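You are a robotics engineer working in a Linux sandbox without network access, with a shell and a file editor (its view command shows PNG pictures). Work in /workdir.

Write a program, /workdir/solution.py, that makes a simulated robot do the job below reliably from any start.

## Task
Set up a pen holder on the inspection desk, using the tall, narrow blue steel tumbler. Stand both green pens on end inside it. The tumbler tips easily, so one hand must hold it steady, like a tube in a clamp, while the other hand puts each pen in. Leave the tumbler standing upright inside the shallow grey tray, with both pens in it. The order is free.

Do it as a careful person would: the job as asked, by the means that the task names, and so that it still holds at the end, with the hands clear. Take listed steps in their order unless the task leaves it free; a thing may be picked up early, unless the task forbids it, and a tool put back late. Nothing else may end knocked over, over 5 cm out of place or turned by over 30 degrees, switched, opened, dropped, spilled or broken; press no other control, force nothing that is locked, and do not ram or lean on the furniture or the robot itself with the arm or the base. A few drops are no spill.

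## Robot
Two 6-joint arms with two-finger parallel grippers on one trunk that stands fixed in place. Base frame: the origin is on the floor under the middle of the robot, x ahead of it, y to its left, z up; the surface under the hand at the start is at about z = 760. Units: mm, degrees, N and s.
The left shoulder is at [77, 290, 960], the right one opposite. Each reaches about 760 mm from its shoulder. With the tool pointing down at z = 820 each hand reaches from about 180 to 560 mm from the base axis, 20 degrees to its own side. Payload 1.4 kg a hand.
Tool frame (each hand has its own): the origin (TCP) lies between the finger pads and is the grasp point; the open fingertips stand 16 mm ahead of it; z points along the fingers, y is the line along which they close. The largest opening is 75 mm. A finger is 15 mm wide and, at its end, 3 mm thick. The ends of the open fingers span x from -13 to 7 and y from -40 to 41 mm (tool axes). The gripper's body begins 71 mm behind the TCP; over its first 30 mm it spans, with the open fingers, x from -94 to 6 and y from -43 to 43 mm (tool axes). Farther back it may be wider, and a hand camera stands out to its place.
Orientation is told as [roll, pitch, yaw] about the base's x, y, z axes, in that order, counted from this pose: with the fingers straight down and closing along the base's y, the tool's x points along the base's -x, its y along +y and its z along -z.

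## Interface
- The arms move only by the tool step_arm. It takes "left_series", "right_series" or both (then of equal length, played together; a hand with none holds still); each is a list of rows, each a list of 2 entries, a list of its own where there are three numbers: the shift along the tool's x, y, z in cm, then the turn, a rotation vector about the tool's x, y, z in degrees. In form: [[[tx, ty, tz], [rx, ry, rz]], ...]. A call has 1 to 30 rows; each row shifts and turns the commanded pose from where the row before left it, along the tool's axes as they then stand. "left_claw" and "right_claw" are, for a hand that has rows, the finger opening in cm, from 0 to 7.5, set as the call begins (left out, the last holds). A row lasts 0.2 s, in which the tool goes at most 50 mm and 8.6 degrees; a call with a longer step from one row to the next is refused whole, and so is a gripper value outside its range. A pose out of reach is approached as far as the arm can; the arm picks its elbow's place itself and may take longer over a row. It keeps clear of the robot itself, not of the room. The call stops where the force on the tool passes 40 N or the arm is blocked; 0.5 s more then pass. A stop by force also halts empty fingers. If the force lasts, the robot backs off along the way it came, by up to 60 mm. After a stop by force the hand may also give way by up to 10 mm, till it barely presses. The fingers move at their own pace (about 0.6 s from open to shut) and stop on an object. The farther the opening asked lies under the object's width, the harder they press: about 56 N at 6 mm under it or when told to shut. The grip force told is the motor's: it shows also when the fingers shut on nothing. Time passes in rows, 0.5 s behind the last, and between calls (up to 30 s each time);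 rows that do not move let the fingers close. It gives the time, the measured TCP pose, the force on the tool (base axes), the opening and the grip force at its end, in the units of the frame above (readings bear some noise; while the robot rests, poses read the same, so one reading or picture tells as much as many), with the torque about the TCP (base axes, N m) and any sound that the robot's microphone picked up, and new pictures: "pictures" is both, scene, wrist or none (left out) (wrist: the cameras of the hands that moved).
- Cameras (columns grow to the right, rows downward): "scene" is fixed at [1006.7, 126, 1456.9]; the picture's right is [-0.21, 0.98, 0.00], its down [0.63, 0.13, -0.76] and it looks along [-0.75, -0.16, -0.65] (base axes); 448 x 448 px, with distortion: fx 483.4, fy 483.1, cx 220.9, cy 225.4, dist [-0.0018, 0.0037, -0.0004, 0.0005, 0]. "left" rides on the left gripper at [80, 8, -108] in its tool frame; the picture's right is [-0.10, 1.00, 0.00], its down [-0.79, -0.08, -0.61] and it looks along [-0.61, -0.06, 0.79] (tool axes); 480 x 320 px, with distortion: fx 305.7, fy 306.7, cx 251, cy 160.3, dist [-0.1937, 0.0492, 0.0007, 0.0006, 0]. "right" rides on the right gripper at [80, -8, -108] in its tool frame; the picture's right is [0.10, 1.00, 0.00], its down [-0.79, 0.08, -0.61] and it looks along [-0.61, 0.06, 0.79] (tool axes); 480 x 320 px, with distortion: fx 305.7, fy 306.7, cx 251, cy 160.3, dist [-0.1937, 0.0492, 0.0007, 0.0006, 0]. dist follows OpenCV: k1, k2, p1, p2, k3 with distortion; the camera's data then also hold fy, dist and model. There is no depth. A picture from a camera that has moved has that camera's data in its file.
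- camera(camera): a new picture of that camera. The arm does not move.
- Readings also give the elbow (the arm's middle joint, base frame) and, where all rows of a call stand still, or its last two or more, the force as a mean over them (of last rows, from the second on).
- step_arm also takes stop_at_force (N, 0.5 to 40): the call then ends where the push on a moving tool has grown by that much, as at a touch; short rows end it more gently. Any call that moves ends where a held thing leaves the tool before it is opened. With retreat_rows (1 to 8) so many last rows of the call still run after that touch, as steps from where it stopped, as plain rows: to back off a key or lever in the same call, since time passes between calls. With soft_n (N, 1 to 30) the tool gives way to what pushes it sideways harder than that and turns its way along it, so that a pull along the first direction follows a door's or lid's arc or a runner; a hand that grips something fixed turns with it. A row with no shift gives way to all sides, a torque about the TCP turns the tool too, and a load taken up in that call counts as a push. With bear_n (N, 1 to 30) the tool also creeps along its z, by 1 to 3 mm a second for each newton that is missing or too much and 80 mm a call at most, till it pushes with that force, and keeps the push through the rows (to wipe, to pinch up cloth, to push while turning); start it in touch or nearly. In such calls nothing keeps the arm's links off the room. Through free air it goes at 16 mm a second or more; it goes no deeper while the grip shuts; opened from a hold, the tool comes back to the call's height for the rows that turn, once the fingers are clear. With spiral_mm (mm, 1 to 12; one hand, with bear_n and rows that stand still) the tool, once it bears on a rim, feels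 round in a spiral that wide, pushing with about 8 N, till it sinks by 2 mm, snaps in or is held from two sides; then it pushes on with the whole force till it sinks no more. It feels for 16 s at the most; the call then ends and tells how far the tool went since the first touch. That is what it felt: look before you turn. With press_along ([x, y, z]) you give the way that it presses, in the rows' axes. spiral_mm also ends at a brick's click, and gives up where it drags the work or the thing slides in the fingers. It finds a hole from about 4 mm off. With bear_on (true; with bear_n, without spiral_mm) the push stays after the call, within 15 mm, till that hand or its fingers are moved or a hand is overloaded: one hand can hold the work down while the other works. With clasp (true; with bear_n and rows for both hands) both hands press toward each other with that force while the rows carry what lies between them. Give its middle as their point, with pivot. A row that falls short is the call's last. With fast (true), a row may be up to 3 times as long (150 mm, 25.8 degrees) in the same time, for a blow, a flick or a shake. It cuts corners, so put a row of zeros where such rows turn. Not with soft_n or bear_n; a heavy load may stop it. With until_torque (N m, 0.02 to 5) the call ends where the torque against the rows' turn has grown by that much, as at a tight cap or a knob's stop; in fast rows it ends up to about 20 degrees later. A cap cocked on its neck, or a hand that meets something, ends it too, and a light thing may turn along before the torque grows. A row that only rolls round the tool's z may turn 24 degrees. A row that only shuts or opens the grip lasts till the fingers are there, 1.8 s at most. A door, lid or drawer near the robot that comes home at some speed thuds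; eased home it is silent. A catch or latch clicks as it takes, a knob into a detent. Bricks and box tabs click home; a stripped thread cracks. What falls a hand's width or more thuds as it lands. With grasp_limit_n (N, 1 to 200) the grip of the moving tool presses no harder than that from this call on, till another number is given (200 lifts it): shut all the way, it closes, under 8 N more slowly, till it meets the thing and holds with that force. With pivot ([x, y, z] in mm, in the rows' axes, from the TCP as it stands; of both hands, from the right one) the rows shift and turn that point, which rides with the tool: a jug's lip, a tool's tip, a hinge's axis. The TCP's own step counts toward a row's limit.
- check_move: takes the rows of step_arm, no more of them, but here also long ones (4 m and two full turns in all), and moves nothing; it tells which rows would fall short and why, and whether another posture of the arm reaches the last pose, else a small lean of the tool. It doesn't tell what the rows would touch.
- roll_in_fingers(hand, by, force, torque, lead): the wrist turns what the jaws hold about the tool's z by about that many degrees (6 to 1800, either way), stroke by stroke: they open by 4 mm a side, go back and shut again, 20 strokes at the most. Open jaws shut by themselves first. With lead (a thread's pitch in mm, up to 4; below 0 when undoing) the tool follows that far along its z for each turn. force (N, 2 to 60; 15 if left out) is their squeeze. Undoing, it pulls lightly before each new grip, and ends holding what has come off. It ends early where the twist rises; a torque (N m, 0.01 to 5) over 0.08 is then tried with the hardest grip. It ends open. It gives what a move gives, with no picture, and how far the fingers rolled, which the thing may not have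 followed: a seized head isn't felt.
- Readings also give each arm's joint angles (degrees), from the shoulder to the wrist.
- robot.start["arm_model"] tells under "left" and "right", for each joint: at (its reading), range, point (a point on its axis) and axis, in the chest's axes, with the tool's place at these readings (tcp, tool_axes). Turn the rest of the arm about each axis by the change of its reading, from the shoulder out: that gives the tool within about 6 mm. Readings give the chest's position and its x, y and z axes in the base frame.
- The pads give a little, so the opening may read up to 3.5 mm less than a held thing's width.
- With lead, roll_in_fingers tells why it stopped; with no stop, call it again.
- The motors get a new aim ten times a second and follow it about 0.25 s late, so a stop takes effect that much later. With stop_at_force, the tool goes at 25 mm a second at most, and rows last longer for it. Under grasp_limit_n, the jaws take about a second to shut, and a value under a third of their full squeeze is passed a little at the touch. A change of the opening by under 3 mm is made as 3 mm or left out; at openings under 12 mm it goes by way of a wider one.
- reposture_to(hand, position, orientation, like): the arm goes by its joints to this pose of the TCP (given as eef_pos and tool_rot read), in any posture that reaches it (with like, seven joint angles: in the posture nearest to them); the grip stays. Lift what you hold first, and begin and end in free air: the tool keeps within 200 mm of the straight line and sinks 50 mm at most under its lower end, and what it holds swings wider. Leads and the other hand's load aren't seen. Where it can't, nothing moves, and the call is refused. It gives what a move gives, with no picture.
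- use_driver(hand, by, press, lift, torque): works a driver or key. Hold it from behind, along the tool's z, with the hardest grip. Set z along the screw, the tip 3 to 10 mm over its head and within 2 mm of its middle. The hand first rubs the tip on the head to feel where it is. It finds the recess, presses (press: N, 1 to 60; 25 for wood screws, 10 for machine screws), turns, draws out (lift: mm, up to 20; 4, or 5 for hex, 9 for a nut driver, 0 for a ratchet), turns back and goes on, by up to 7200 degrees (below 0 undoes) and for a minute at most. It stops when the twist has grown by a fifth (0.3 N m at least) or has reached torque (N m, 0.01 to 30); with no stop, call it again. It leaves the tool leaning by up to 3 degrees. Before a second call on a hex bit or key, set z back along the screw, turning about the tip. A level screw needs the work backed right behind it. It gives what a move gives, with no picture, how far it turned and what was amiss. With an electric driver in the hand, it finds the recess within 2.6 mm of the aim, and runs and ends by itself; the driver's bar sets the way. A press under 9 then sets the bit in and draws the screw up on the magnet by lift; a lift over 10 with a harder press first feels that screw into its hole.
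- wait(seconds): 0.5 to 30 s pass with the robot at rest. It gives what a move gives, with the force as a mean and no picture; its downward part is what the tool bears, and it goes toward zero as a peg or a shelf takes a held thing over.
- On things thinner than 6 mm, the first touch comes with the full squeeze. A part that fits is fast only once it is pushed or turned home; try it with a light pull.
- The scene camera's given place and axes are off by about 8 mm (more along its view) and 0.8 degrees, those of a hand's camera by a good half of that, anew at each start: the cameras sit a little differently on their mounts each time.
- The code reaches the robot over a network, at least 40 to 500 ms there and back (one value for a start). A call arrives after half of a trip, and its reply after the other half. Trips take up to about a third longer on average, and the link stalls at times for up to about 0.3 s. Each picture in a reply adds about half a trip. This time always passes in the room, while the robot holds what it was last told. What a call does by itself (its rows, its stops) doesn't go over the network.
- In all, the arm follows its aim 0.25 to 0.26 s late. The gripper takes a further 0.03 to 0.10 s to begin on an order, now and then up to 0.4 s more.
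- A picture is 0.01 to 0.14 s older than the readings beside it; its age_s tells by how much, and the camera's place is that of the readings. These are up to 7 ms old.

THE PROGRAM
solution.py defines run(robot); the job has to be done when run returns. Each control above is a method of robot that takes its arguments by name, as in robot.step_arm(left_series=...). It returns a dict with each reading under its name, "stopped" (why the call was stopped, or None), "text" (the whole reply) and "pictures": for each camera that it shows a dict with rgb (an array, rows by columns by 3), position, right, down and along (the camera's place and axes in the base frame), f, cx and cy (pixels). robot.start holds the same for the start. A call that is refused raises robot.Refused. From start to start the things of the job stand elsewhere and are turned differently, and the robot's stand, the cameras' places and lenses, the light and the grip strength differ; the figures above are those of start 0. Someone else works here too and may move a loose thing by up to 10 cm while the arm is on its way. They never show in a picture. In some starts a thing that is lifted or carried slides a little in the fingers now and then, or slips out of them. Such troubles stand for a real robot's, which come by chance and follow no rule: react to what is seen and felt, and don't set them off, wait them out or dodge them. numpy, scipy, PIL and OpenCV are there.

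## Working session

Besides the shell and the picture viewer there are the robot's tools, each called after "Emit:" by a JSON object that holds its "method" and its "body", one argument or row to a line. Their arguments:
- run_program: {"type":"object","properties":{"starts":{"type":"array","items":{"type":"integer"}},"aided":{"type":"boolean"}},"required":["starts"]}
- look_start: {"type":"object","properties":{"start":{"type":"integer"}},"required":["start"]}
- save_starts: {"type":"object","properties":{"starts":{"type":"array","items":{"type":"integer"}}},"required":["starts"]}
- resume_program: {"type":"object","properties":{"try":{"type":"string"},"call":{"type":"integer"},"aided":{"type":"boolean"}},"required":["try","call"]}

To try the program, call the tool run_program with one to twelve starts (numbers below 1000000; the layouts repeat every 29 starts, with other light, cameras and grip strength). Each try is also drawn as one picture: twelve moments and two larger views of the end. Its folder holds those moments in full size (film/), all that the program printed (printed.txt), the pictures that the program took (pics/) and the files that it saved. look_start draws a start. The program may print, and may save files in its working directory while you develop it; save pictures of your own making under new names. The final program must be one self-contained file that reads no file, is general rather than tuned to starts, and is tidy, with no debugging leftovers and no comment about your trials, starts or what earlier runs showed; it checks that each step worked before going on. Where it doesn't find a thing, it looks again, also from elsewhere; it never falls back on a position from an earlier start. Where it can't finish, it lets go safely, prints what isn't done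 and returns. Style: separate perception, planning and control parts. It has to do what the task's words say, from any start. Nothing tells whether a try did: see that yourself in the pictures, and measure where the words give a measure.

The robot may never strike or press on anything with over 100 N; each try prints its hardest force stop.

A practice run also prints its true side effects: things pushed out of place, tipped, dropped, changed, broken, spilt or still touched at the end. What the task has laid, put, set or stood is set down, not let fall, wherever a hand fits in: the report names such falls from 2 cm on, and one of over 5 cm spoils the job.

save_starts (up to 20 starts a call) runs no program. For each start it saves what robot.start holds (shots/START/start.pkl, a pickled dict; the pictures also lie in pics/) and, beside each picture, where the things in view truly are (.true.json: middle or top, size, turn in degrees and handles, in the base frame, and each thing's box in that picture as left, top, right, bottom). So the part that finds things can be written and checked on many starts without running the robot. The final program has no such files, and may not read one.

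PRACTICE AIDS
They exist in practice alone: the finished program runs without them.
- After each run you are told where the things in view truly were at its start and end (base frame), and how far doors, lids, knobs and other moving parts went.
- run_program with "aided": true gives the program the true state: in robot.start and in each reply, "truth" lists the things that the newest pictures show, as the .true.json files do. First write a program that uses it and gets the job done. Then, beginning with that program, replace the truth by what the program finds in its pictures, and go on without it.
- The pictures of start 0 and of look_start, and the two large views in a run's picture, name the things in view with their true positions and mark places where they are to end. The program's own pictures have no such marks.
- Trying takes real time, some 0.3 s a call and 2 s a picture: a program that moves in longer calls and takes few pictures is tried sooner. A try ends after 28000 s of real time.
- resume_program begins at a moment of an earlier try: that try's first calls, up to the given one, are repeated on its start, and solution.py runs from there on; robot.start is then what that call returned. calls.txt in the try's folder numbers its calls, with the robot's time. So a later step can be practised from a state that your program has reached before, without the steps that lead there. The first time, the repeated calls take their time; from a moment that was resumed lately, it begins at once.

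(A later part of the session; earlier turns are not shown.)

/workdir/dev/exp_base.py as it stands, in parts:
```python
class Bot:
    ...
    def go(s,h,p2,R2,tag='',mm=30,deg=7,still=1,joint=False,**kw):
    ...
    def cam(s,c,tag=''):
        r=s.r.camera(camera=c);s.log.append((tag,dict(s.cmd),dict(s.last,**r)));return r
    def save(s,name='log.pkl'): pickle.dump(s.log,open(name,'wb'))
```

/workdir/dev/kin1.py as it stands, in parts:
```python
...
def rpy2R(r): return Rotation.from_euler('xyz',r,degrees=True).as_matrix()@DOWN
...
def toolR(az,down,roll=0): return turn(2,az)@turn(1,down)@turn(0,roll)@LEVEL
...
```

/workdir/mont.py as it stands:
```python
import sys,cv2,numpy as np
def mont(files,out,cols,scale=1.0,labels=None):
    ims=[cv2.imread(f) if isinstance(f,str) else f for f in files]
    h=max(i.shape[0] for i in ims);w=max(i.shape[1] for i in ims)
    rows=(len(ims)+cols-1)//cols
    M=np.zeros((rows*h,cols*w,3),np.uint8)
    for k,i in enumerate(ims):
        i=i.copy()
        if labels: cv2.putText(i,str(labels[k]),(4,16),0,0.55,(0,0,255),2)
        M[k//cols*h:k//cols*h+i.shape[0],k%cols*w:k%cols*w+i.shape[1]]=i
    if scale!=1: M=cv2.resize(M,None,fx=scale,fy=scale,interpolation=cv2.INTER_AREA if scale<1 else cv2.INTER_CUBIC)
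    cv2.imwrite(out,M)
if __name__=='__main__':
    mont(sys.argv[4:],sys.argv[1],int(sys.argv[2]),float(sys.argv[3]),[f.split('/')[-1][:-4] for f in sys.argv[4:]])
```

Emit:
{"method": "run_program", "body": {
  "starts": [0,10,15],
  "aided": true
}}

```text
start 0: the program ran to its end; ended at 61 s after 31 calls; force stops 0; side effects: none; picture: runs/004_start0/film.png
truly, at the start (base frame, mm): steel tumbler middle [345.0, 8.0, 850.0], turned 156.0 degrees; pen middle [507.0, -242.0, 765.0], turned 7.0 degrees; flask top [345.0, 8.0, 768.0], turned 156.0 degrees; pen middle [488.0, -130.0, 765.0], turned 154.0 degrees; sample tray top [451.0, 229.0, 768.0], turned 63.0 degrees; sample tray middle [451.0, 229.0, 780.0], turned 63.0 degrees; head route card middle [610.0, -150.0, 760.0], turned -87.0 degrees; cord route card middle [610.0, 180.0, 760.0], turned -90.0 degrees; ink pad middle [650.0, 0.0, 768.0], turned -90.0 degrees; QC PASS stamp middle [610.0, 330.0, 799.0], turned -90.0 degrees; qc desk right drawer middle [544.0, -248.0, 604.0], slid to 0.0 (shut 0.0, open 427.0)
truly, at the end (base frame, mm): steel tumbler middle [345.0, 8.0, 850.0], turned 156.0 degrees; pen middle [507.0, -242.0, 765.0], turned 7.0 degrees; flask top [345.0, 8.0, 768.0], turned 156.0 degrees; pen middle [488.0, -130.0, 765.0], turned 154.0 degrees; sample tray top [451.0, 229.0, 768.0], turned 63.0 degrees; head route card middle [610.0, -150.0, 760.0], turned -87.0 degrees; sample tray middle [451.0, 229.0, 780.0], turned 63.0 degrees; ink pad middle [650.0, 0.0, 768.0], turned -90.0 degrees; QC PASS stamp middle [610.0, 330.0, 799.0], turned -90.0 degrees; carbon brush middle [730.0, -260.0, 767.0], turned -93.0 degrees; rocker switch middle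 [740.0, -180.0, 774.0], turned -102.0 degrees; ball bearing middle [750.0, -130.0, 764.0], turned -111.0 degrees; carbon brush middle [770.0, -270.0, 767.0], turned -84.0 degrees; ball bearing middle [760.0, -90.0, 764.0], turned -120.0 degrees; cord route card middle [610.0, 180.0, 760.0], turned -90.0 degrees; grey rag middle [682.0, -475.0, 773.0], its own corners [[654.0, -383.0, 761.0], [716.0, -465.0, 762.0], [702.0, -588.0, 764.0], [593.0, -483.0, 762.0]], 38% lying open
truly, parts that move: qc desk right drawer slides from 0 (shut) to 427 (open) mm: 0 at the start, 0 to 0 on the way, 0 at the end; qc desk left drawer slides from 0 (shut) to 427 (open) mm: 0 at the start, 0 to 0 on the way, 0 at the end
 t 24.1 p [ 401.5 -249.9  948.3] dp [ 1.5  0.1 -1.7] dR [ 0.1  0.6 -0.1] q [  9.   8. 103.  50.  93.   8.] F [4.8, -0.1, 1.5] w 75.0 0.0 
16 r right t 25.4 p [ 400.3 -249.7  948.9] dp [ 0.3  0.3 -1.1] dR [ 0.2  0.5 -0. ] q [ 10.  -8. 126.  24.  96.   8.] F [4.6, 0.1, 1.8] w 75.0 0.0 
17 r right t 27.4 p [ 399.9 -249.7  949.9] dp [-0.1  0.3 -0.1] dR [-0.1 -0.4 -0.1] q [  8.   7. 104.  50.  83. -21.] F [-1.1, -0.1, -0.4] w 75.0 0.0 
18 r right t 30.0 p [ 399.4 -250.2  950.4] dp [-0.6 -0.2  0.4] dR [ 0.2 -0.1  0.1] q [ 10.   9. 102.  54. 103.  38.] F [-3.1, -0.8, -2.3] w 75.0 0.1 
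19 r right t 31.8 p [ 399.1 -249.9  950.8] dp [-0.9  0.1  0.8] dR [-0.6 -0.2  0.7] q [  2.  10. 100.  60.  91.  62.] F [-4.0, 1.2, -1.1] w 75.0 0.1 
20 r right t 36.2 p [ 398.8 -251.   950.5] dp [-1.2 -1.   0.5] dR [ 0.4 -0.  -0.4] q [ 15.  13.  97.  60.  92. -45.] F [-2.2, -0.7, -0.1] w 75.0 0.0 
21 r right t 38.1 p [ 400.1 -251.5  897.8] dp [ 0.1 -1.5 -2.2] dR [ 0.2  0.5 -0.4] q [ 17.  11. 113.  47.  92. -83.] F [3.1, -0.7, -0.3] w 75.0 0.1 
22 r right t 41.9 p [ 399.  -249.7  901.4] dp [-1.   0.3  1.4] dR [-0.2 -0.   0.6] q [  8.  18. 101.  51.  92.   8.] F [-3.9, 0.3, -0.3] w 75.0 0.0 
23 r right t 45.7 p [ 400.4 -249.4  898.6] dp [ 0.4  0.6 -1.4] dR [-0.3  0.4  0.3] q [  2.   8. 116.  46.  90. 101.] F [2.5, -0.4, -0.4] w 75.0 0.1 
24 r right t 49.5 p [ 399.5 -250.1  946.8] dp [-0.5 -0.1 -3.2] dR [ 0.4  0.9 -0.3] q [  8.   8. 104.  50.  92.   8.] F [-1.3, -1.0, -2.4] w 75.0 0.1 
25 r right t 51.2 p [ 497.9 -247.3  903. ] dp [-2.1  2.7  3. ] dR [ 0.1 -0.1 -0.2] q [ 7. 30. 84. 46. 92.  7.] F [-5.4, -0.1, -1.1] w 75.0 0.0 
26 r right t 52.8 p [ 400.5 -198.9  899.1] dp [ 0.5  1.1 -0.9] dR [-0.   0.7  0.1] q [ 17.  13. 109.  40.  96.  16.] F [3.5, -0.2, -0.1] w 75.0 0.1 
27 w right t 54.3 p [ 400.5 -198.9  899.1] dp [ 0.5  1.1 -0.9] dR [0.1 0.8 0.1] q [ 17.  13. 109.  40.  96.  16.] F [3.1, 0.9, 0.4] w 50.0 0.1 
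28 w right t 55.9 p [ 400.3 -199.3  898.8] dp [ 0.3  0.7 -1.2] dR [0.2 0.4 0.1] q [ 17.  12. 109.  40.  96.  16.] F [3.3, 0.8, -0.4] w 30.0 0.0 
29 w right t 57.5 p [ 400.1 -199.   898.7] dp [ 0.1  1.  -1.3] dR [0.2 0.4 0.2] q [ 17.  12. 109.  40.  96.  16.] F [3.3, 0.7, -0.3] w 10.0 0.0 
30 w right t 59.1 p [ 400.1 -198.9  898.7] dp [ 0.1  1.1 -1.3] dR [0.2 0.4 0.2] q [ 17.  12. 109.  40.  96.  16.] F [3.4, -0.1, 0.1] w 0.0 43.3 
31 w right t 60.9 p [ 400.2 -199.3  898.8] dp [ 0.2  0.7 -1.2] dR [-0.1  0.3  0.1] q [ 17.  12. 109.  40.  96.  16.] F [2.5, 0.4, 0.6] w 75.0 0.0

start 10: the program ran to its end; ended at 66 s after 31 calls; force stops 0; side effects: none; picture: runs/004_start10/film.png
truly, at the start (base frame, mm): steel tumbler middle [429.0, 4.0, 850.0], turned -140.0 degrees; pen middle [458.0, -338.0, 765.0], turned 67.0 degrees; flask top [429.0, 4.0, 768.0], turned -140.0 degrees; pen middle [312.0, -186.0, 765.0], turned 123.0 degrees; sample tray top [365.0, 286.0, 768.0], turned -147.0 degrees; sample tray middle [365.0, 286.0, 780.0], turned -147.0 degrees; head route card middle [560.0, -150.0, 760.0], turned -87.0 degrees; cord route card middle [560.0, 180.0, 760.0], turned -90.0 degrees; ink pad middle [600.0, 0.0, 768.0], turned -90.0 degrees; QC PASS stamp middle [560.0, 330.0, 799.0], turned -90.0 degrees; qc desk right drawer middle [494.0, -248.0, 604.0], slid to 0.0 (shut 0.0, open 427.0); carbon brush middle [680.0, -260.0, 767.0], turned -93.0 degrees; rocker switch middle [690.0, -180.0, 774.0], turned -102.0 degrees; ball bearing middle [700.0, -130.0, 764.0], turned -111.0 degrees; grey rag middle [632.0, -475.0, 773.0], its own corners [[604.0, -383.0, 761.0], [666.0, -465.0, 762.0], [652.0, -588.0, 764.0], [543.0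, -483.0, 762.0]], 38% lying open; carbon brush middle [720.0, -270.0, 767.0], turned -84.0 degrees
truly, at the end (base frame, mm): steel tumbler middle [429.0, 4.0, 850.0], turned -140.0 degrees; pen middle [458.0, -338.0, 765.0], turned 67.0 degrees; flask top [429.0, 4.0, 768.0], turned -140.0 degrees; pen middle [312.0, -186.0, 765.0], turned 123.0 degrees; sample tray top [365.0, 286.0, 768.0], turned -147.0 degrees; head route card middle [560.0, -150.0, 760.0], turned -87.0 degrees; sample tray middle [365.0, 286.0, 780.0], turned -147.0 degrees; ink pad middle [600.0, 0.0, 768.0], turned -90.0 degrees; QC PASS stamp middle [560.0, 330.0, 799.0], turned -90.0 degrees; carbon brush middle [680.0, -260.0, 767.0], turned -93.0 degrees; rocker switch middle [690.0, -180.0, 774.0], turned -102.0 degrees; ball bearing middle [700.0, -130.0, 764.0], turned -111.0 degrees; carbon brush middle [720.0, -270.0, 767.0], turned -84.0 degrees; ball bearing middle [710.0, -90.0, 764.0], turned -120.0 degrees; cord route card middle [560.0, 180.0, 760.0], turned -90.0 degrees; grey rag middle [632.0, -475.0, 773.0], its own corners [[604.0, -383.0, 761.0], [666.0, -465.0, 762.0], [652.0, -588.0, 764.0], [543.0, -483.0, 762.0]], 38% lying open
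truly, parts that move: qc desk right drawer slides from 0 (shut) to 427 (open) mm: 0 at the start, 0 to 0 on the way, 0 at the end
0 0.0 
15 r right t 25.8 p [ 401.8 -250.8  949.7] dp [ 1.8 -0.8 -0.3] dR [0.5 0.5 0.2] q [  8.   8. 103.  50.  92.   8.] F [3.4, 0.4, 0.4] w 75.0 0.0 
16 r right t 27.4 p [ 401.2 -249.6  949.5] dp [ 1.2  0.4 -0.5] dR [0.2 0.3 0.1] q [ 10.  -8. 126.  24.  96.   8.] F [4.5, 0.6, 1.1] w 75.0 0.1 
17 r right t 29.6 p [ 399.6 -250.8  950.5] dp [-0.4 -0.8  0.5] dR [-0.1 -0.3  0. ] q [  7.   7. 103.  51.  82. -22.] F [-2.8, 1.0, -0.7] w 75.0 0.2 
18 r right t 32.3 p [ 399.6 -250.4  950.2] dp [-0.4 -0.4  0.2] dR [ 0.2 -0.1  0.4] q [ 10.   9. 102.  54. 102.  38.] F [-2.2, -1.6, -1.6] w 75.0 0.1 
19 r right t 34.4 p [ 400.1 -250.3  950.7] dp [ 0.1 -0.3  0.7] dR [-0.7 -0.4  0.4] q [  2.  10. 100.  59.  91.  62.] F [-1.7, 0.7, 0.2] w 75.0 0.0 
20 r right t 39.0 p [ 397.8 -249.7  950.9] dp [-2.2  0.3  0.9] dR [ 0.1 -0.2 -0.2] q [ 15.  13.  97.  60.  92. -45.] F [-4.3, -1.2, -0.9] w 75.0 0.1 
21 r right t 41.2 p [ 399.2 -250.3  898.5] dp [-0.8 -0.3 -1.5] dR [ 0.2  0.5 -0.3] q [ 17.  11. 113.  47.  93. -83.] F [5.9, 1.2, 1.0] w 75.0 0.1 
22 r right t 45.1 p [ 399.1 -250.4  900.6] dp [-0.9 -0.4  0.6] dR [-0.4 -0.2  0.4] q [  8.  18. 101.  51.  92.   8.] F [-3.5, -0.4, -1.0] w 75.0 0.0 
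23 r right t 49.1 p [ 401.2 -248.8  898.7] dp [ 1.2  1.2 -1.3] dR [-0.2  0.6  0.3] q [  2.   8. 116.  47.  90. 101.] F [2.5, 0.5, -1.0] w 75.0 0.1 
24 r right t 53.1 p [ 398.  -250.7  945.2] dp [-2.  -0.7 -4.8] dR [ 0.1  0.8 -0.4] q [  9.   8. 104.  49.  93.   8.] F [-2.6, -1.3, -3.0] w 75.0 0.1 
25 r right t 54.9 p [ 496.4 -251.2  902.3] dp [-3.6 -1.2  2.3] dR [-0.4  0.  -0.2] q [ 7. 30. 85. 46. 93.  6.] F [-4.1, -0.2, -1.0] w 75.0 0.0 
26 r right t 56.7 p [ 401.4 -199.6  898.8] dp [ 1.4  0.4 -1.2] dR [-0.   0.7  0.2] q [ 17.  13. 108.  40.  96.  16.] F [5.3, 0.3, -0.4] w 75.0 0.0 
27 w right t 58.5 p [ 401.4 -199.7  898.7] dp [ 1.4  0.3 -1.3] dR [0.1 0.7 0.2] q [ 17.  13. 108.  40.  95.  16.] F [2.7, 0.9, -0.3] w 49.9 0.0 
28 w right t 60.2 p [ 401.3 -199.5  899.2] dp [ 1.3  0.5 -0.8] dR [0.2 0.4 0.2] q [ 17.  13. 109.  40.  95.  16.] F [4.0, 1.0, 0.3] w 30.1 0.1 
29 w right t 62.0 p [ 401.3 -199.6  899.2] dp [ 1.3  0.4 -0.8] dR [0.2 0.4 0.2] q [ 17.  13. 109.  40.  95.  16.] F [2.7, 0.9, 1.0] w 9.9 0.1 
30 w right t 63.8 p [ 401.2 -199.7  899.2] dp [ 1.2  0.3 -0.8] dR [0.2 0.4 0.2] q [ 17.  13. 109.  40.  95.  16.] F [2.4, 0.3, -0.2] w 0.0 41.7 
31 w right t 65.8 p [ 401.2 -199.8  899.1] dp [ 1.2  0.2 -0.9] dR [0.2 0.4 0.2] q [ 17.  13. 109.  40.  95.  16.] F [2.9, 0.4, 0.3] w 75.0 0.1

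start 15: the program ran to its end; ended at 62 s after 31 calls; force stops 0; side effects: none; picture: runs/004_start15/film.png
truly, at the start (base frame, mm): steel tumbler middle [425.0, 3.0, 850.0], turned 96.0 degrees; pen middle [453.0, -300.0, 765.0], turned 10.0 degrees; pen middle [523.0, -49.0, 765.0], turned -75.0 degrees; sample tray top [527.0, 286.0, 768.0], turned -87.0 degrees; sample tray middle [527.0, 286.0, 780.0], turned -87.0 degrees; head route card middle [660.0, -50.0, 760.0], turned -87.0 degrees; ink pad middle [700.0, 100.0, 768.0], turned -90.0 degrees; cord route card middle [660.0, 280.0, 760.0], turned -90.0 degrees
truly, at the end (base frame, mm): steel tumbler middle [425.0, 3.0, 850.0], turned 96.0 degrees; pen middle [453.0, -300.0, 765.0], turned 10.0 degrees; flask top [425.0, 3.0, 768.0], turned 96.0 degrees; pen middle [523.0, -49.0, 765.0], turned -75.0 degrees; sample tray top [527.0, 286.0, 768.0], turned -87.0 degrees; sample tray middle [527.0, 286.0, 780.0], turned -87.0 degrees; head route card middle [660.0, -50.0, 760.0], turned -87.0 degrees; qc desk right drawer middle [594.0, -148.0, 604.0], slid to 0.0 (shut 0.0, open 427.0); grey rag middle [732.0, -375.0, 773.0], its own corners [[704.0, -283.0, 761.0], [766.0, -365.0, 762.0], [752.0, -488.0, 764.0], [643.0, -383.0, 762.0]], 38% lying open; QC PASS stamp middle [660.0, 430.0, 799.0], turned -90.0 degrees; carbon brush middle [780.0, -160.0, 767.0], turned -93.0 degrees; cord route card middle [660.0, 280.0, 760.0], turned -90.0 degrees; rocker switch middle [790.0, -80.0, 774.0], turned -102.0 degrees; ink pad middle [700.0, 100.0, 768.0], turned -90.0 degrees; carbon brush middle [820.0, -170.0, 767.0], turned -84.0 degrees
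truly, parts that move: qc desk right drawer slides from 0 (shut) to 427 (open) mm: 0 at the start, 0 to 0 on the way, 0 at the end
1 
15 r right t 24.4 p [ 400.2 -250.8  948. ] dp [ 0.2 -0.8 -2. ] dR [0.1 0.6 0. ] q [  8.   8. 103.  50.  93.   8.] F [6.1, -0.1, 2.0] w 75.0 0.2 
16 r right t 25.8 p [ 400.8 -251.   949.2] dp [ 0.8 -1.  -0.8] dR [ 0.1  0.5 -0.1] q [ 10.  -8. 126.  24.  96.   8.] F [3.0, 1.2, 0.8] w 75.0 0.0 
17 r right t 27.8 p [ 399.7 -249.8  949.8] dp [-0.3  0.2 -0.2] dR [ 0.1 -0.2 -0.3] q [  7.   7. 103.  50.  82. -21.] F [-3.9, 0.5, -1.8] w 75.0 0.0 
18 r right t 30.4 p [ 399.5 -250.3  949.5] dp [-0.5 -0.3 -0.5] dR [ 0.4 -0.   0.2] q [ 10.   9. 102.  54. 102.  38.] F [-7.1, -2.0, -3.8] w 75.0 0.2 
19 r right t 32.2 p [ 399.1 -249.9  949.6] dp [-0.9  0.1 -0.4] dR [-0.3 -0.1  0.3] q [  2.  11. 100.  60.  91.  62.] F [-3.7, -0.5, -1.3] w 75.0 0.0 
20 r right t 36.7 p [ 399.7 -251.8  950.2] dp [-0.3 -1.8  0.2] dR [ 0.3  0.  -0.6] q [ 14.  13.  96.  61.  92. -45.] F [-3.4, -1.2, -1.5] w 75.0 0.0 
21 r right t 38.7 p [ 400.2 -252.1  898. ] dp [ 0.2 -2.1 -2. ] dR [ 0.   0.7 -0.3] q [ 17.  11. 112.  48.  93. -83.] F [3.4, 0.4, -1.1] w 75.0 0.0 
22 r right t 42.5 p [ 400.  -250.4  901.8] dp [-0.  -0.4  1.8] dR [-0.1 -0.3  0.3] q [  8.  18. 101.  51.  92.   8.] F [-4.1, -0.7, -0.3] w 75.0 0.1 
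23 r right t 46.3 p [ 400.4 -249.9  899.2] dp [ 0.4  0.1 -0.8] dR [-0.1  0.2  0.6] q [  1.   8. 116.  46.  90. 101.] F [4.3, 0.2, 1.0] w 75.0 0.1 
24 r right t 50.1 p [ 399.2 -250.7  944.9] dp [-0.8 -0.7 -5.1] dR [ 0.3  0.7 -0.7] q [  8.   8. 104.  49.  93.   9.] F [-0.3, -0.8, -1.6] w 75.0 0.1 
25 r right t 51.7 p [ 499.  -248.6  903.2] dp [-1.   1.4  3.2] dR [-0.1 -0.  -0. ] q [ 7. 30. 84. 46. 92.  6.] F [-6.9, -0.1, -1.7] w 75.0 0.1 
26 r right t 53.3 p [ 401.1 -200.6  898.9] dp [ 1.1 -0.6 -1.1] dR [0.2 0.8 0.3] q [ 17.  13. 109.  40.  95.  16.] F [4.2, 1.1, 1.1] w 75.0 0.1 
27 w right t 55.0 p [ 400.9 -199.7  898.9] dp [ 0.9  0.3 -1.1] dR [0.2 0.8 0.5] q [ 17.  13. 109.  40.  95.  16.] F [4.2, -0.1, 0.7] w 50.0 0.0 
28 w right t 56.6 p [ 401.  -199.9  898.9] dp [ 1.   0.1 -1.1] dR [0.1 0.7 0.1] q [ 17.  13. 109.  40.  95.  16.] F [2.1, 0.3, 0.4] w 30.0 0.1 
29 w right t 58.2 p [ 401.  -199.9  898.9] dp [ 1.   0.1 -1.1] dR [0.1 0.7 0.1] q [ 17.  13. 109.  40.  95.  16.] F [3.6, 0.2, -0.3] w 10.1 0.1 
30 w right t 59.9 p [ 400.9 -199.9  898.9] dp [ 0.9  0.1 -1.1] dR [0.1 0.7 0.1] q [ 17.  13. 109.  40.  95.  16.] F [2.9, 0.8, 0.5] w 0.0 41.3 
31 w right t 61.7 p [ 400.9 -199.9  898.9] dp [ 0.9  0.1 -1.1] dR [0.1 0.7 0.1] q [ 17.  13. 109.  40.  95.  16.] F [2.8, 1.2, -0.7] w 75.0 0.1
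```

```bash
cd /workdir; head -16 runs/004_start10/printed.txt | cut -c1-220; python3 mont.py pics/m1.png 4 0.8 runs/004_start10/pics/00[3-9]_left.png runs/004_start10/pics/01[0-3]_left.png runs/004_start10/pics/01[3]_scene.png runs/004_start0/pics/00[7-9]_left.png runs/004_start15/pics/00[7-9]_left.png
```

```text
1 r right t 1.8 p [ 301.7 -330.1  998.7] dp [ 1.7 -0.1 -1.3] dR [-0.4  0.2 -0.1] q [ -6.  -6. 105.  71.  89.  -6.] F [4.2, -0.5, 2.1] w 75.0 0.1 
2 l left t 4.0 p [ 329.6  278.4 1019.1] dp [-0.4 -1.6 -0.9] dR [-0.2  0.3  0.1] q [ 4. -4. 98. 70. 91.  4.] F [1.9, -0.2, 1.8] w 75.0 0.1 
3 lt left t 7.1 p [ 379.6  106.4 1000.4] dp [-0.7  3.8  0.4] dR [ 0.3 -0.2  0.6] q [ 30.  15.  82.  66.  80. -32.] F [-1.9, 2.1, -1.3] w 75.0 0.1 
4 lt left t 8.6 p [378.9 110.9 928.6] dp [ 3.  -0.7 -1.4] dR [0.6 0.3 0.6] q [ 24.   3. 118.  26.  66. -32.] F [3.1, -1.2, 1.0] w 75.0 0.0 
5 lt left t 10.2 p [383.3 101.5 898.9] dp [ 3.  -1.1 -1.1] dR [0.6 0.2 0.1] q [ 19.   2. 140. -12.  52. -27.] F [6.2, -1.0, -1.0] w 75.0 0.1 
6 lt left t 12.0 p [382.7 101.2 892.8] dp [ 2.4 -1.4  2.8] dR [ 0.1 -0.6 -0. ] q [ 13.  15. 155. -65.  41. -12.] F [0.9, 0.0, -0.2] w 75.0 0.1 
7 lt left t 13.2 p [390.3  75.1 888.9] dp [-3.3 -0.6 -1.1] dR [ 0.2  0.1 -0.1] q [ 18.  18. 152. -66.  45. -10.] F [-2.4, 1.8, 2.0] w 75.0 0.0 
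8 lt left t 14.3 p [401.   53.3 892.5] dp [-3.7 -0.   2.5] dR [-0.1 -0.6 -0.1] q [ 21.  20. 148. -65.  48.  -9.] F [-3.1, 2.7, 1.9] w 75.0 0.1 
9 lt left t 15.7 p [402.4  54.2 885.5] dp [-2.3  0.9 -4.5] dR [-0.1  0.9  0.2] q [ 23.  14. 142. -40.  52. -16.] F [1.7, -0.8, -2.9] w 75.0 0.1 
10 lt left t 17.3 p [402.2  55.1 883.2] dp [-2.5  1.8 -6.8] dR [0.  1.  0.1] q [ 26.  12. 129.  -9.  60. -23.] F [-1.0, 1.7, -2.4] w 75.0 0.1 
11 lt left t 18.8 p [384.1 102.3 927.2] dp [ 3.8 -0.3 -2.8] dR [0.1 0.1 0.4] q [ 20.  -2. 132.   4.  56. -29.] F [3.7, -2.1, -0.1] w 75.0 0.1 
13 l left t 22.3 p [326.9 328.8 994.7] dp [-3.1 -1.2 -5.3] dR [-0.4  0.6 -0.8] q [ -7.  -9. 109.  60.  87.  -7.] F [-0.1, -0.4, -2.0] w 75.0 0.1 
14 r right t 24.2 p [ 399.4 -253.   951.4] dp [-0.6 -3.   1.4] dR [0.4 0.3 0.3] q [ 7. 21. 86. 69. 90.  7.] F [-3.2, -0.7, -0.5] w 75.0 0.0 
15 r right t 25.8 p [ 401.8 -250.8  949.7] dp [ 1.8 -0.8 -0.3] dR [0.5 0.5 0.2] q [  8.   8. 103.  50.  92.   8.] F [3.4, 0.4, 0.4] w 75.0 0.0 
16 r right t 27.4 p [ 401.2 -249.6  949.5] dp [ 1.2  0.4 -0.5] dR [0.2 0.3 0.1] q [ 10.  -8. 126.  24.  96.   8.] F [4.5, 0.6, 1.1] w 75.0 0.1 
17 r right t 29.6 p [ 399.6 -250.8  950.5] dp [-0.4 -0.8  0.5] dR [-0.1 -0.3  0. ] q [  7.   7. 103.  51.  82. -22.] F [-2.8, 1.0, -0.7] w 75.0 0.2 [ WARN:0@0.048] global loadsave.cpp:275 findDecoder imread_('runs/004_start10/pics/01[3]_scene.png'): can't open/read file: check file path/integrity
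Traceback (most recent call last):
  File "/workdir/mont.py", line 14, in <module>
    mont(sys.argv[4:],sys.argv[1],int(sys.argv[2]),float(sys.argv[3]),[f.split('/')[-1][:-4] for f in sys.argv[4:]])
    ~~~~^^^^^^^^^^^^^^^^^^^^^^^^^^^^^^^^^^^^^^^^^^^^^^^^^^^^^^^^^^^^^^^^^^^^^^^^^^^^^^^^^^^^^^^^^^^^^^^^^^^^^^^^^^^^
  File "/workdir/mont.py", line 4, in mont
    h=max(i.shape[0] for i in ims);w=max(i.shape[1] for i in ims)
  File "/workdir/mont.py", line 4, in <genexpr>
    h=max(i.shape[0] for i in ims);w=max(i.shape[1] for i in ims)
          ^^^^^^^
AttributeError: 'NoneType' object has no attribute 'shape'
```

View /workdir/pics/m1.png

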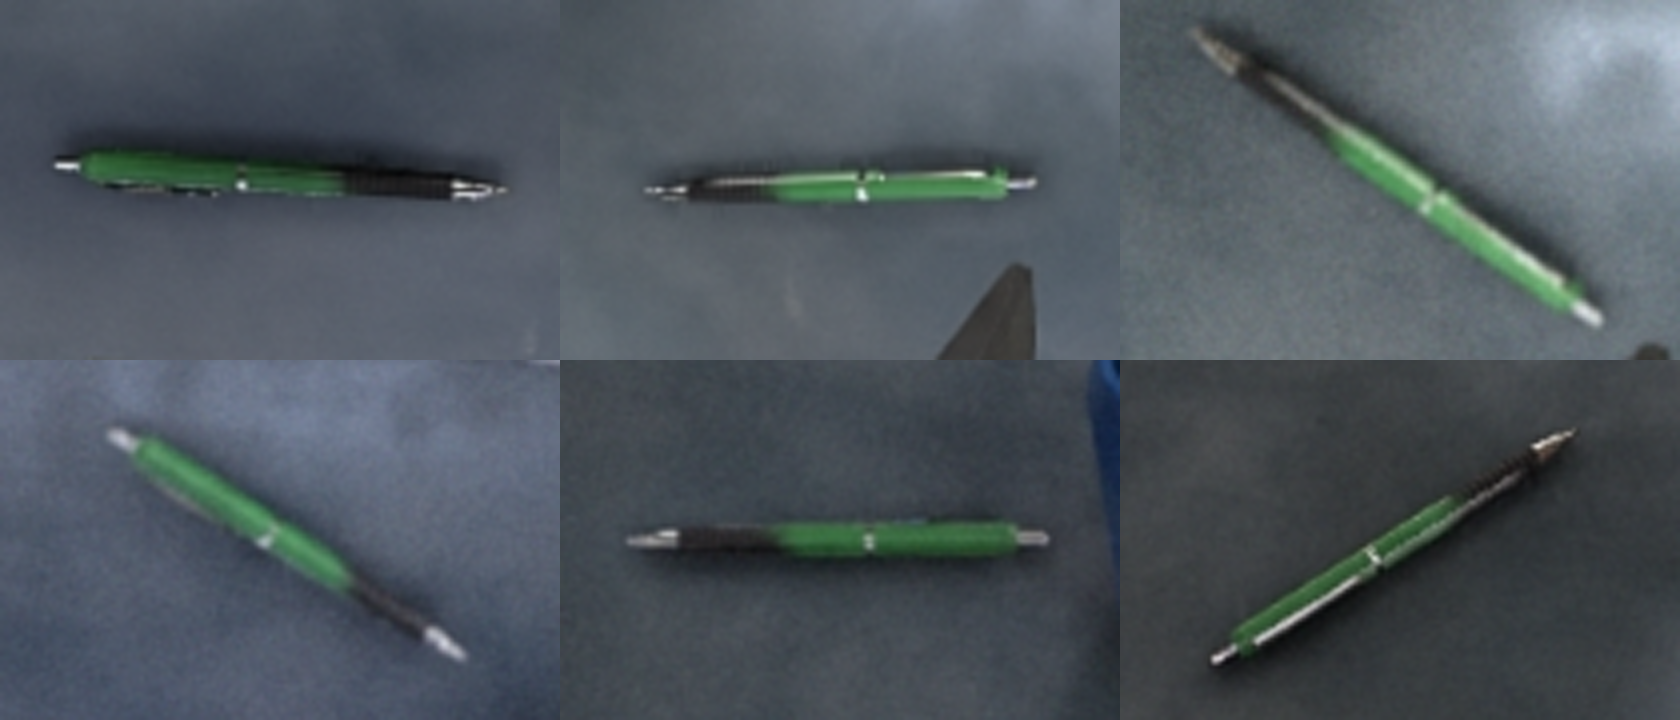

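```bash
cd /workdir; cat >> mont.py <<'E'
def logmont(items,out,cols,scale=1.0):
    import pickle
    L=[];N=[];C={}
    for run,i,c in items:
        if run not in C: C[run]=pickle.load(open(f'/workdir/runs/{run}/log.pkl','rb'))
        L.append(np.ascontiguousarray(C[run][i][2]['pictures'][c]['rgb'][...,::-1]));N.append(f'{run[-4:]} {i}')
    mont(L,out,cols,scale,N)
E
python3 -c "
from mont import *
logmont([('004_start10',i,'left') for i in range(3,12)]+[('004_start10',12,'scene')]+[('004_start0',i,'left') for i in (6,7,8)]+[('004_start15',i,'left') for i in (6,7,8)],'pics/m1.png',4,0.8)"
```

```text
(no output)
```

View /workdir/pics/m1.png

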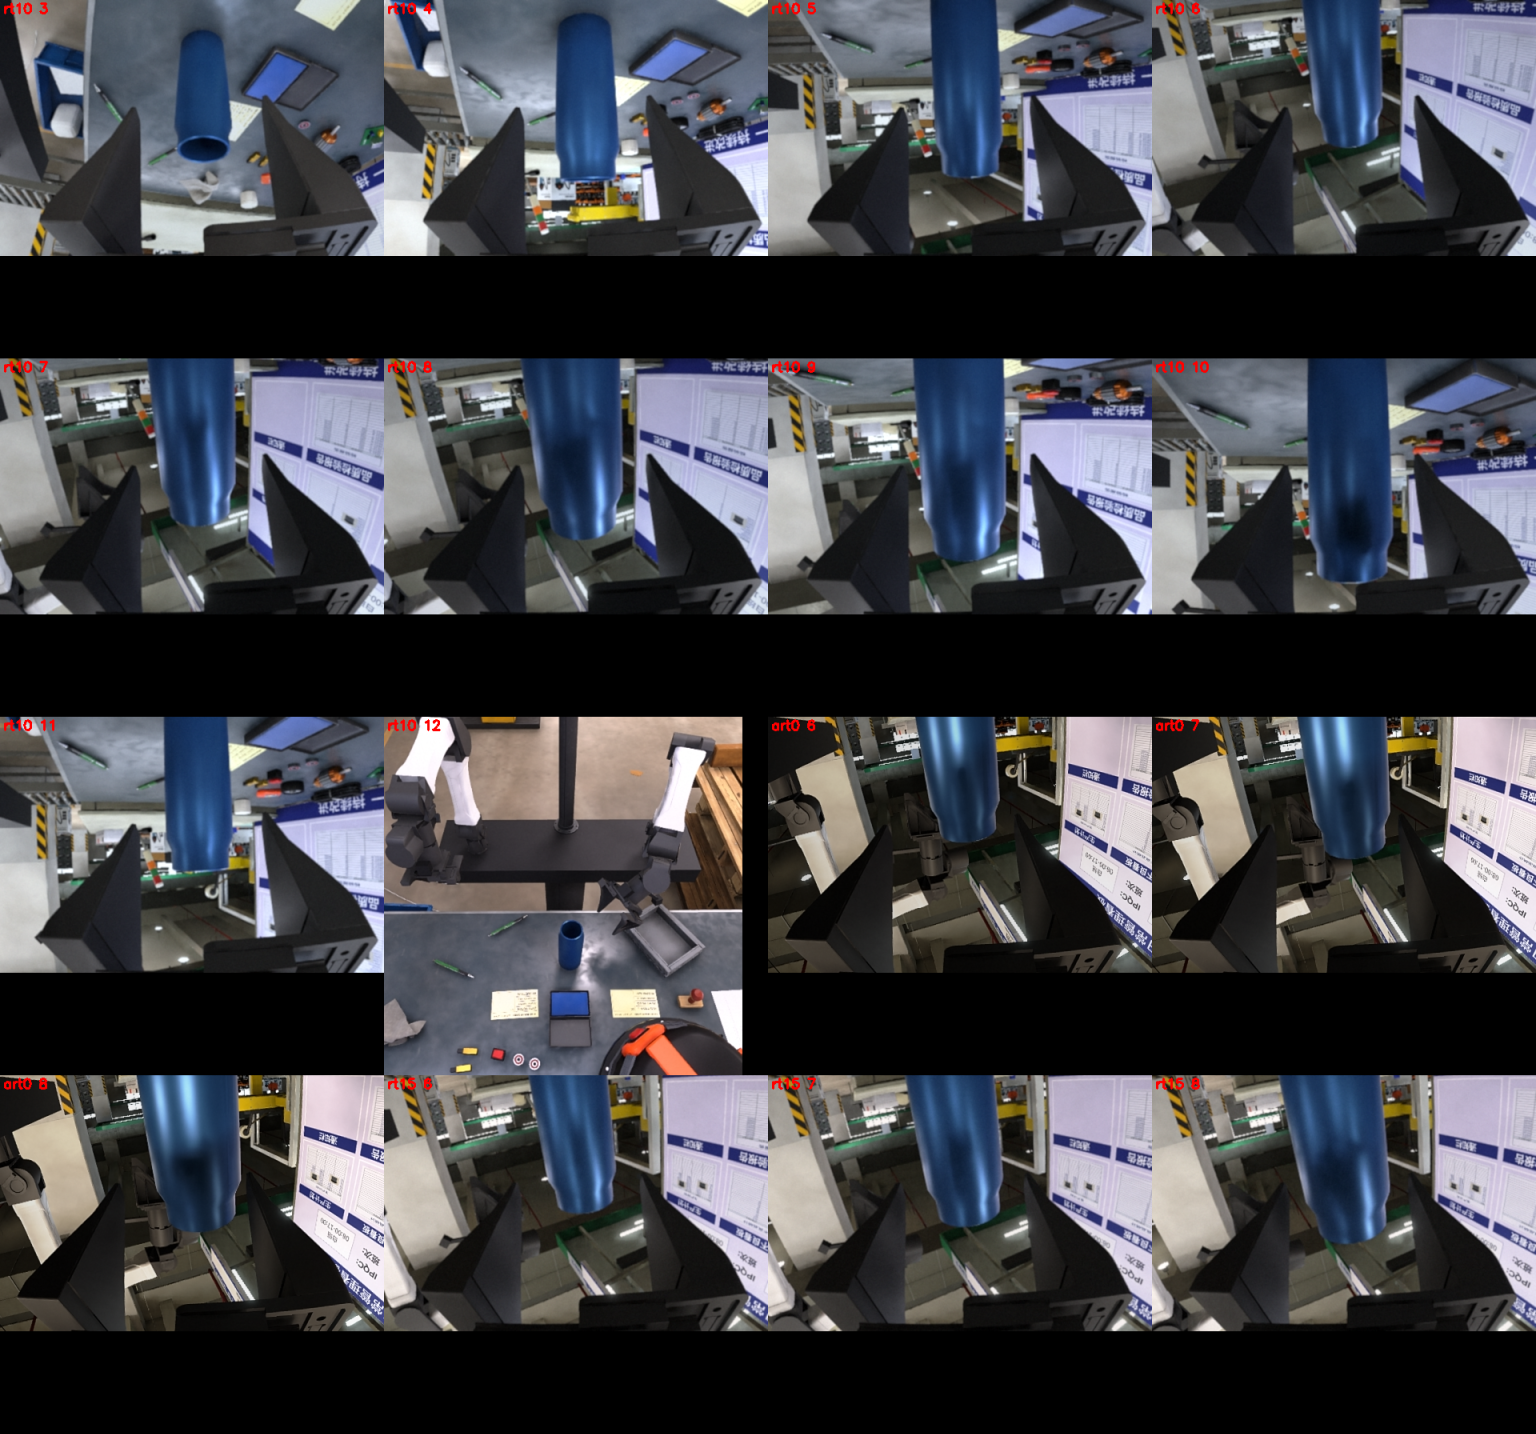

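```bash
cd /workdir; python3 -c "
from mont import *
import pickle
L=pickle.load(open('runs/004_start10/log.pkl','rb'))
g=lambda im:(255*(im[...,::-1]/255.)**0.6).astype(np.uint8)
I=[cv2.resize(g(L[i][2]['pictures']['right']['rgb']),None,fx=2,fy=2,interpolation=cv2.INTER_CUBIC) for i in (26,28,29)]
L=pickle.load(open('runs/003_start0/log.pkl','rb'))
I+=[cv2.resize((255*(L[i][2]['pictures']['left']['rgb'][...,::-1]/255.)**0.4).astype(np.uint8),None,fx=2,fy=2,interpolation=cv2.INTER_CUBIC) for i in (24,)]
mont(I,'pics/m1.png',2)"
```

```text
(no output)
```

View /workdir/pics/m1.png

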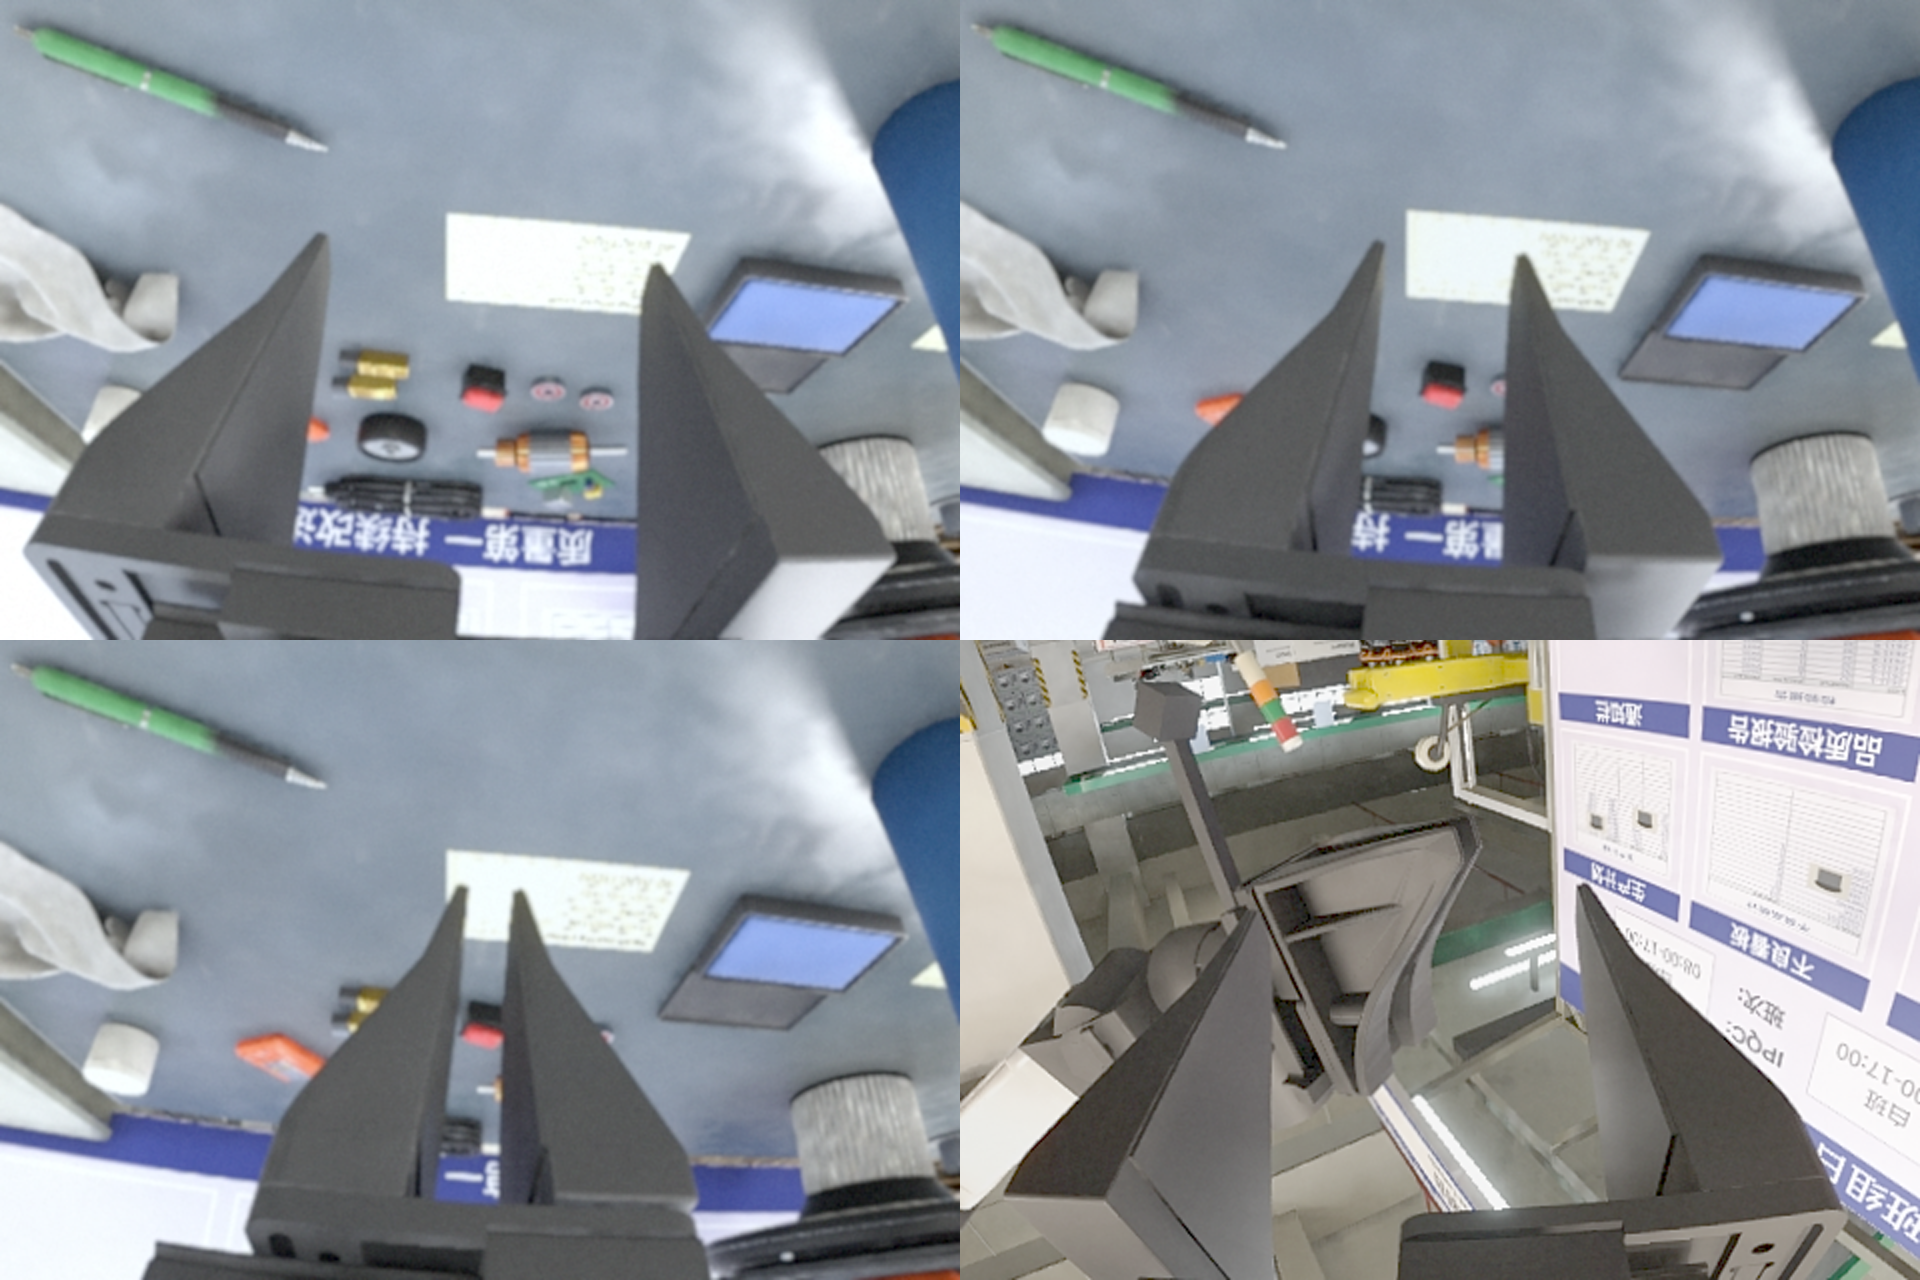

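```bash
cd /workdir/dev && cat > vis0.py <<'E'
from scipy.ndimage import map_coordinates
class Camera:
    def __init__(s,pic,R=None,c=None):
        s.pic=pic; s.rgb=pic['rgb']
        s.R=Rotation.from_matrix(np.array([pic['right'],pic['down'],pic['along']]).T).as_matrix() if R is None else R
        s.c=np.array(pic['position'],float) if c is None else c
        s.f=np.array([pic['f'],pic.get('fy',pic['f'])]); s.o=np.array([pic['cx'],pic['cy']]); s.k=np.array(pic.get('dist',np.zeros(5)))
    def bend(s,v):
        x,y=v[...,0],v[...,1];k1,k2,p1,p2=s.k[:4];r2=x*x+y*y;g=1+k1*r2+k2*r2*r2
        return np.stack([x*g+2*p1*x*y+p2*(r2+2*x*x),y*g+p1*(r2+2*y*y)+2*p2*x*y],-1)
    def project(s,P):
        X=(np.asarray(P,float)-s.c)@s.R
        return s.bend(X[...,:2]/np.maximum(X[...,2:],1))*s.f+s.o
    def rays(s,uv):
        t=(np.asarray(uv,float)-s.o)/s.f;v=t.copy()
        for _ in range(12): v+=t-s.bend(v)
        return np.concatenate([v,np.ones_like(v[...,:1])],-1)@s.R.T
    def on_plane(s,uv,level,axis=2):
        d=s.rays(uv);return s.c+d*((level-s.c[axis])/d[...,axis])[...,None]
def toolcam(rep,h):
    c=Camera(rep['pictures'][h]);p=np.array(rep[h+'_eef_pos']);R=rpy2R(rep[h+'_tool_rot'])
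    return Camera(rep['pictures'][h],R.T@c.R,R.T@(c.c-p))
E
cat > t1.py <<'E'
exec(open('kin1.py').read());exec(open('vis0.py').read())
L=pickle.load(open('../runs/004_start10/log.pkl','rb'))
c=toolcam(L[26][2],'right');c2=toolcam(L[29][2],'right');print(c.c)
px=lambda a:(np.array(a,float)-.5)/2
def tri(a,b,dy):
    d1=c.rays(px(a));d2=c2.rays(px(b));o2=c2.c-[0,dy,0]
    t=np.linalg.lstsq(np.c_[d1,-d2],o2-c.c,rcond=None)[0];return c.c+d1*t[0],c.c+d1*t[0]-o2-d2*t[1]
print('tips',tri((322,233),(463,246),32.5),tri((657,264),(520,250),-32.5))
print('base corner',tri((895,556),(697,559),-32.5),tri((25,550),(248,585),32.5))
print('inner',tri((195,473),(404,504),32.5))
print(c.on_plane(px([(324,234),(329,250),(328,290),(318,380),(305,470),(294,545),(300,285),(250,380),(195,473),(178,530)]),-37.5,1))
print(c.on_plane(px([(655,264),(645,282),(641,330),(638,450),(636,635),(780,558)]),37.5,1))
print(c.on_plane(px([(318,236),(262,300),(180,367),(95,440),(25,550)]),6,0))
print(c.on_plane(px([(662,265),(700,320),(780,410),(870,512),(895,556)]),6,0))
E
python3 t1.py
cat > exp3.py <<'E'
def run(robot):
    b=Bot(robot)
    try:
        b.go('left',[400,150,1080],toolR(-50,50),'l',joint=True,pictures='wrist')
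        b.go('left',[420,20,1100],toolR(-70,65),'l',joint=True,pictures='wrist')
        c=Camera(b.last['pictures']['left'])
        for az,dn,ro in [(20,10,90),(20,10,-90),(20,10,0),(20,30,-90),(20,30,0)]:
            b.go('right',[480,-90,1020],toolR(az,dn,ro),'r',joint=True,right_claw=1.0,pictures='scene')
            b.cam('left')
    finally: b.save()
E
cat kin1.py vis0.py exp_base.py exp3.py > ../solution.py
```

```text
[  78.7   -7.6 -107.2]
tips (array([  7.7, -41.9,  12.3]), array([0.5, 0. , 0.3])) (array([ 5.8, 36.2, 14. ]), array([-0.3, -0. , -0.2]))
base corner (array([  5.9,  59.6, -63.5]), array([-0., -0., -0.])) (array([  5.5, -65.2, -70.5]), array([0.2, 0. , 0.3]))
inner (array([  3.7, -46.9, -52.9]), array([1. , 0.1, 1.4]))
[[ 15.9 -37.5  -1.7]
 [ 10.4 -37.5   1.1]
 [  2.5 -37.5  -2.2]
 [-10.4 -37.5 -16.2]
 [-19.9 -37.5 -32.3]
 [-26.4 -37.5 -45.5]
 [ 15.9 -37.5 -19.8]
 [ 18.2 -37.5 -46.6]
 [ 21.7 -37.5 -66. ]
 [ 20.1 -37.5 -72.6]]
[[  2.8  37.5  18.9]
 [ -5.   37.5  22.5]
 [-15.1  37.5  15.3]
 [-35.   37.5  -7.9]
 [-59.3  37.5 -45. ]
 [  9.1  37.5 -65.2]]
[[  6.  -43.3  13.8]
 [  6.  -48.4 -12. ]
 [  6.  -56.9 -32.9]
 [  6.  -64.2 -50.8]
 [  6.  -64.9 -70.7]]
[[  6.   37.3  13.5]
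 [  6.   41.2  -7.2]
 [  6.   50.2 -32.9]
 [  6.   58.7 -55.3]
 [  6.   59.5 -63.5]]
```

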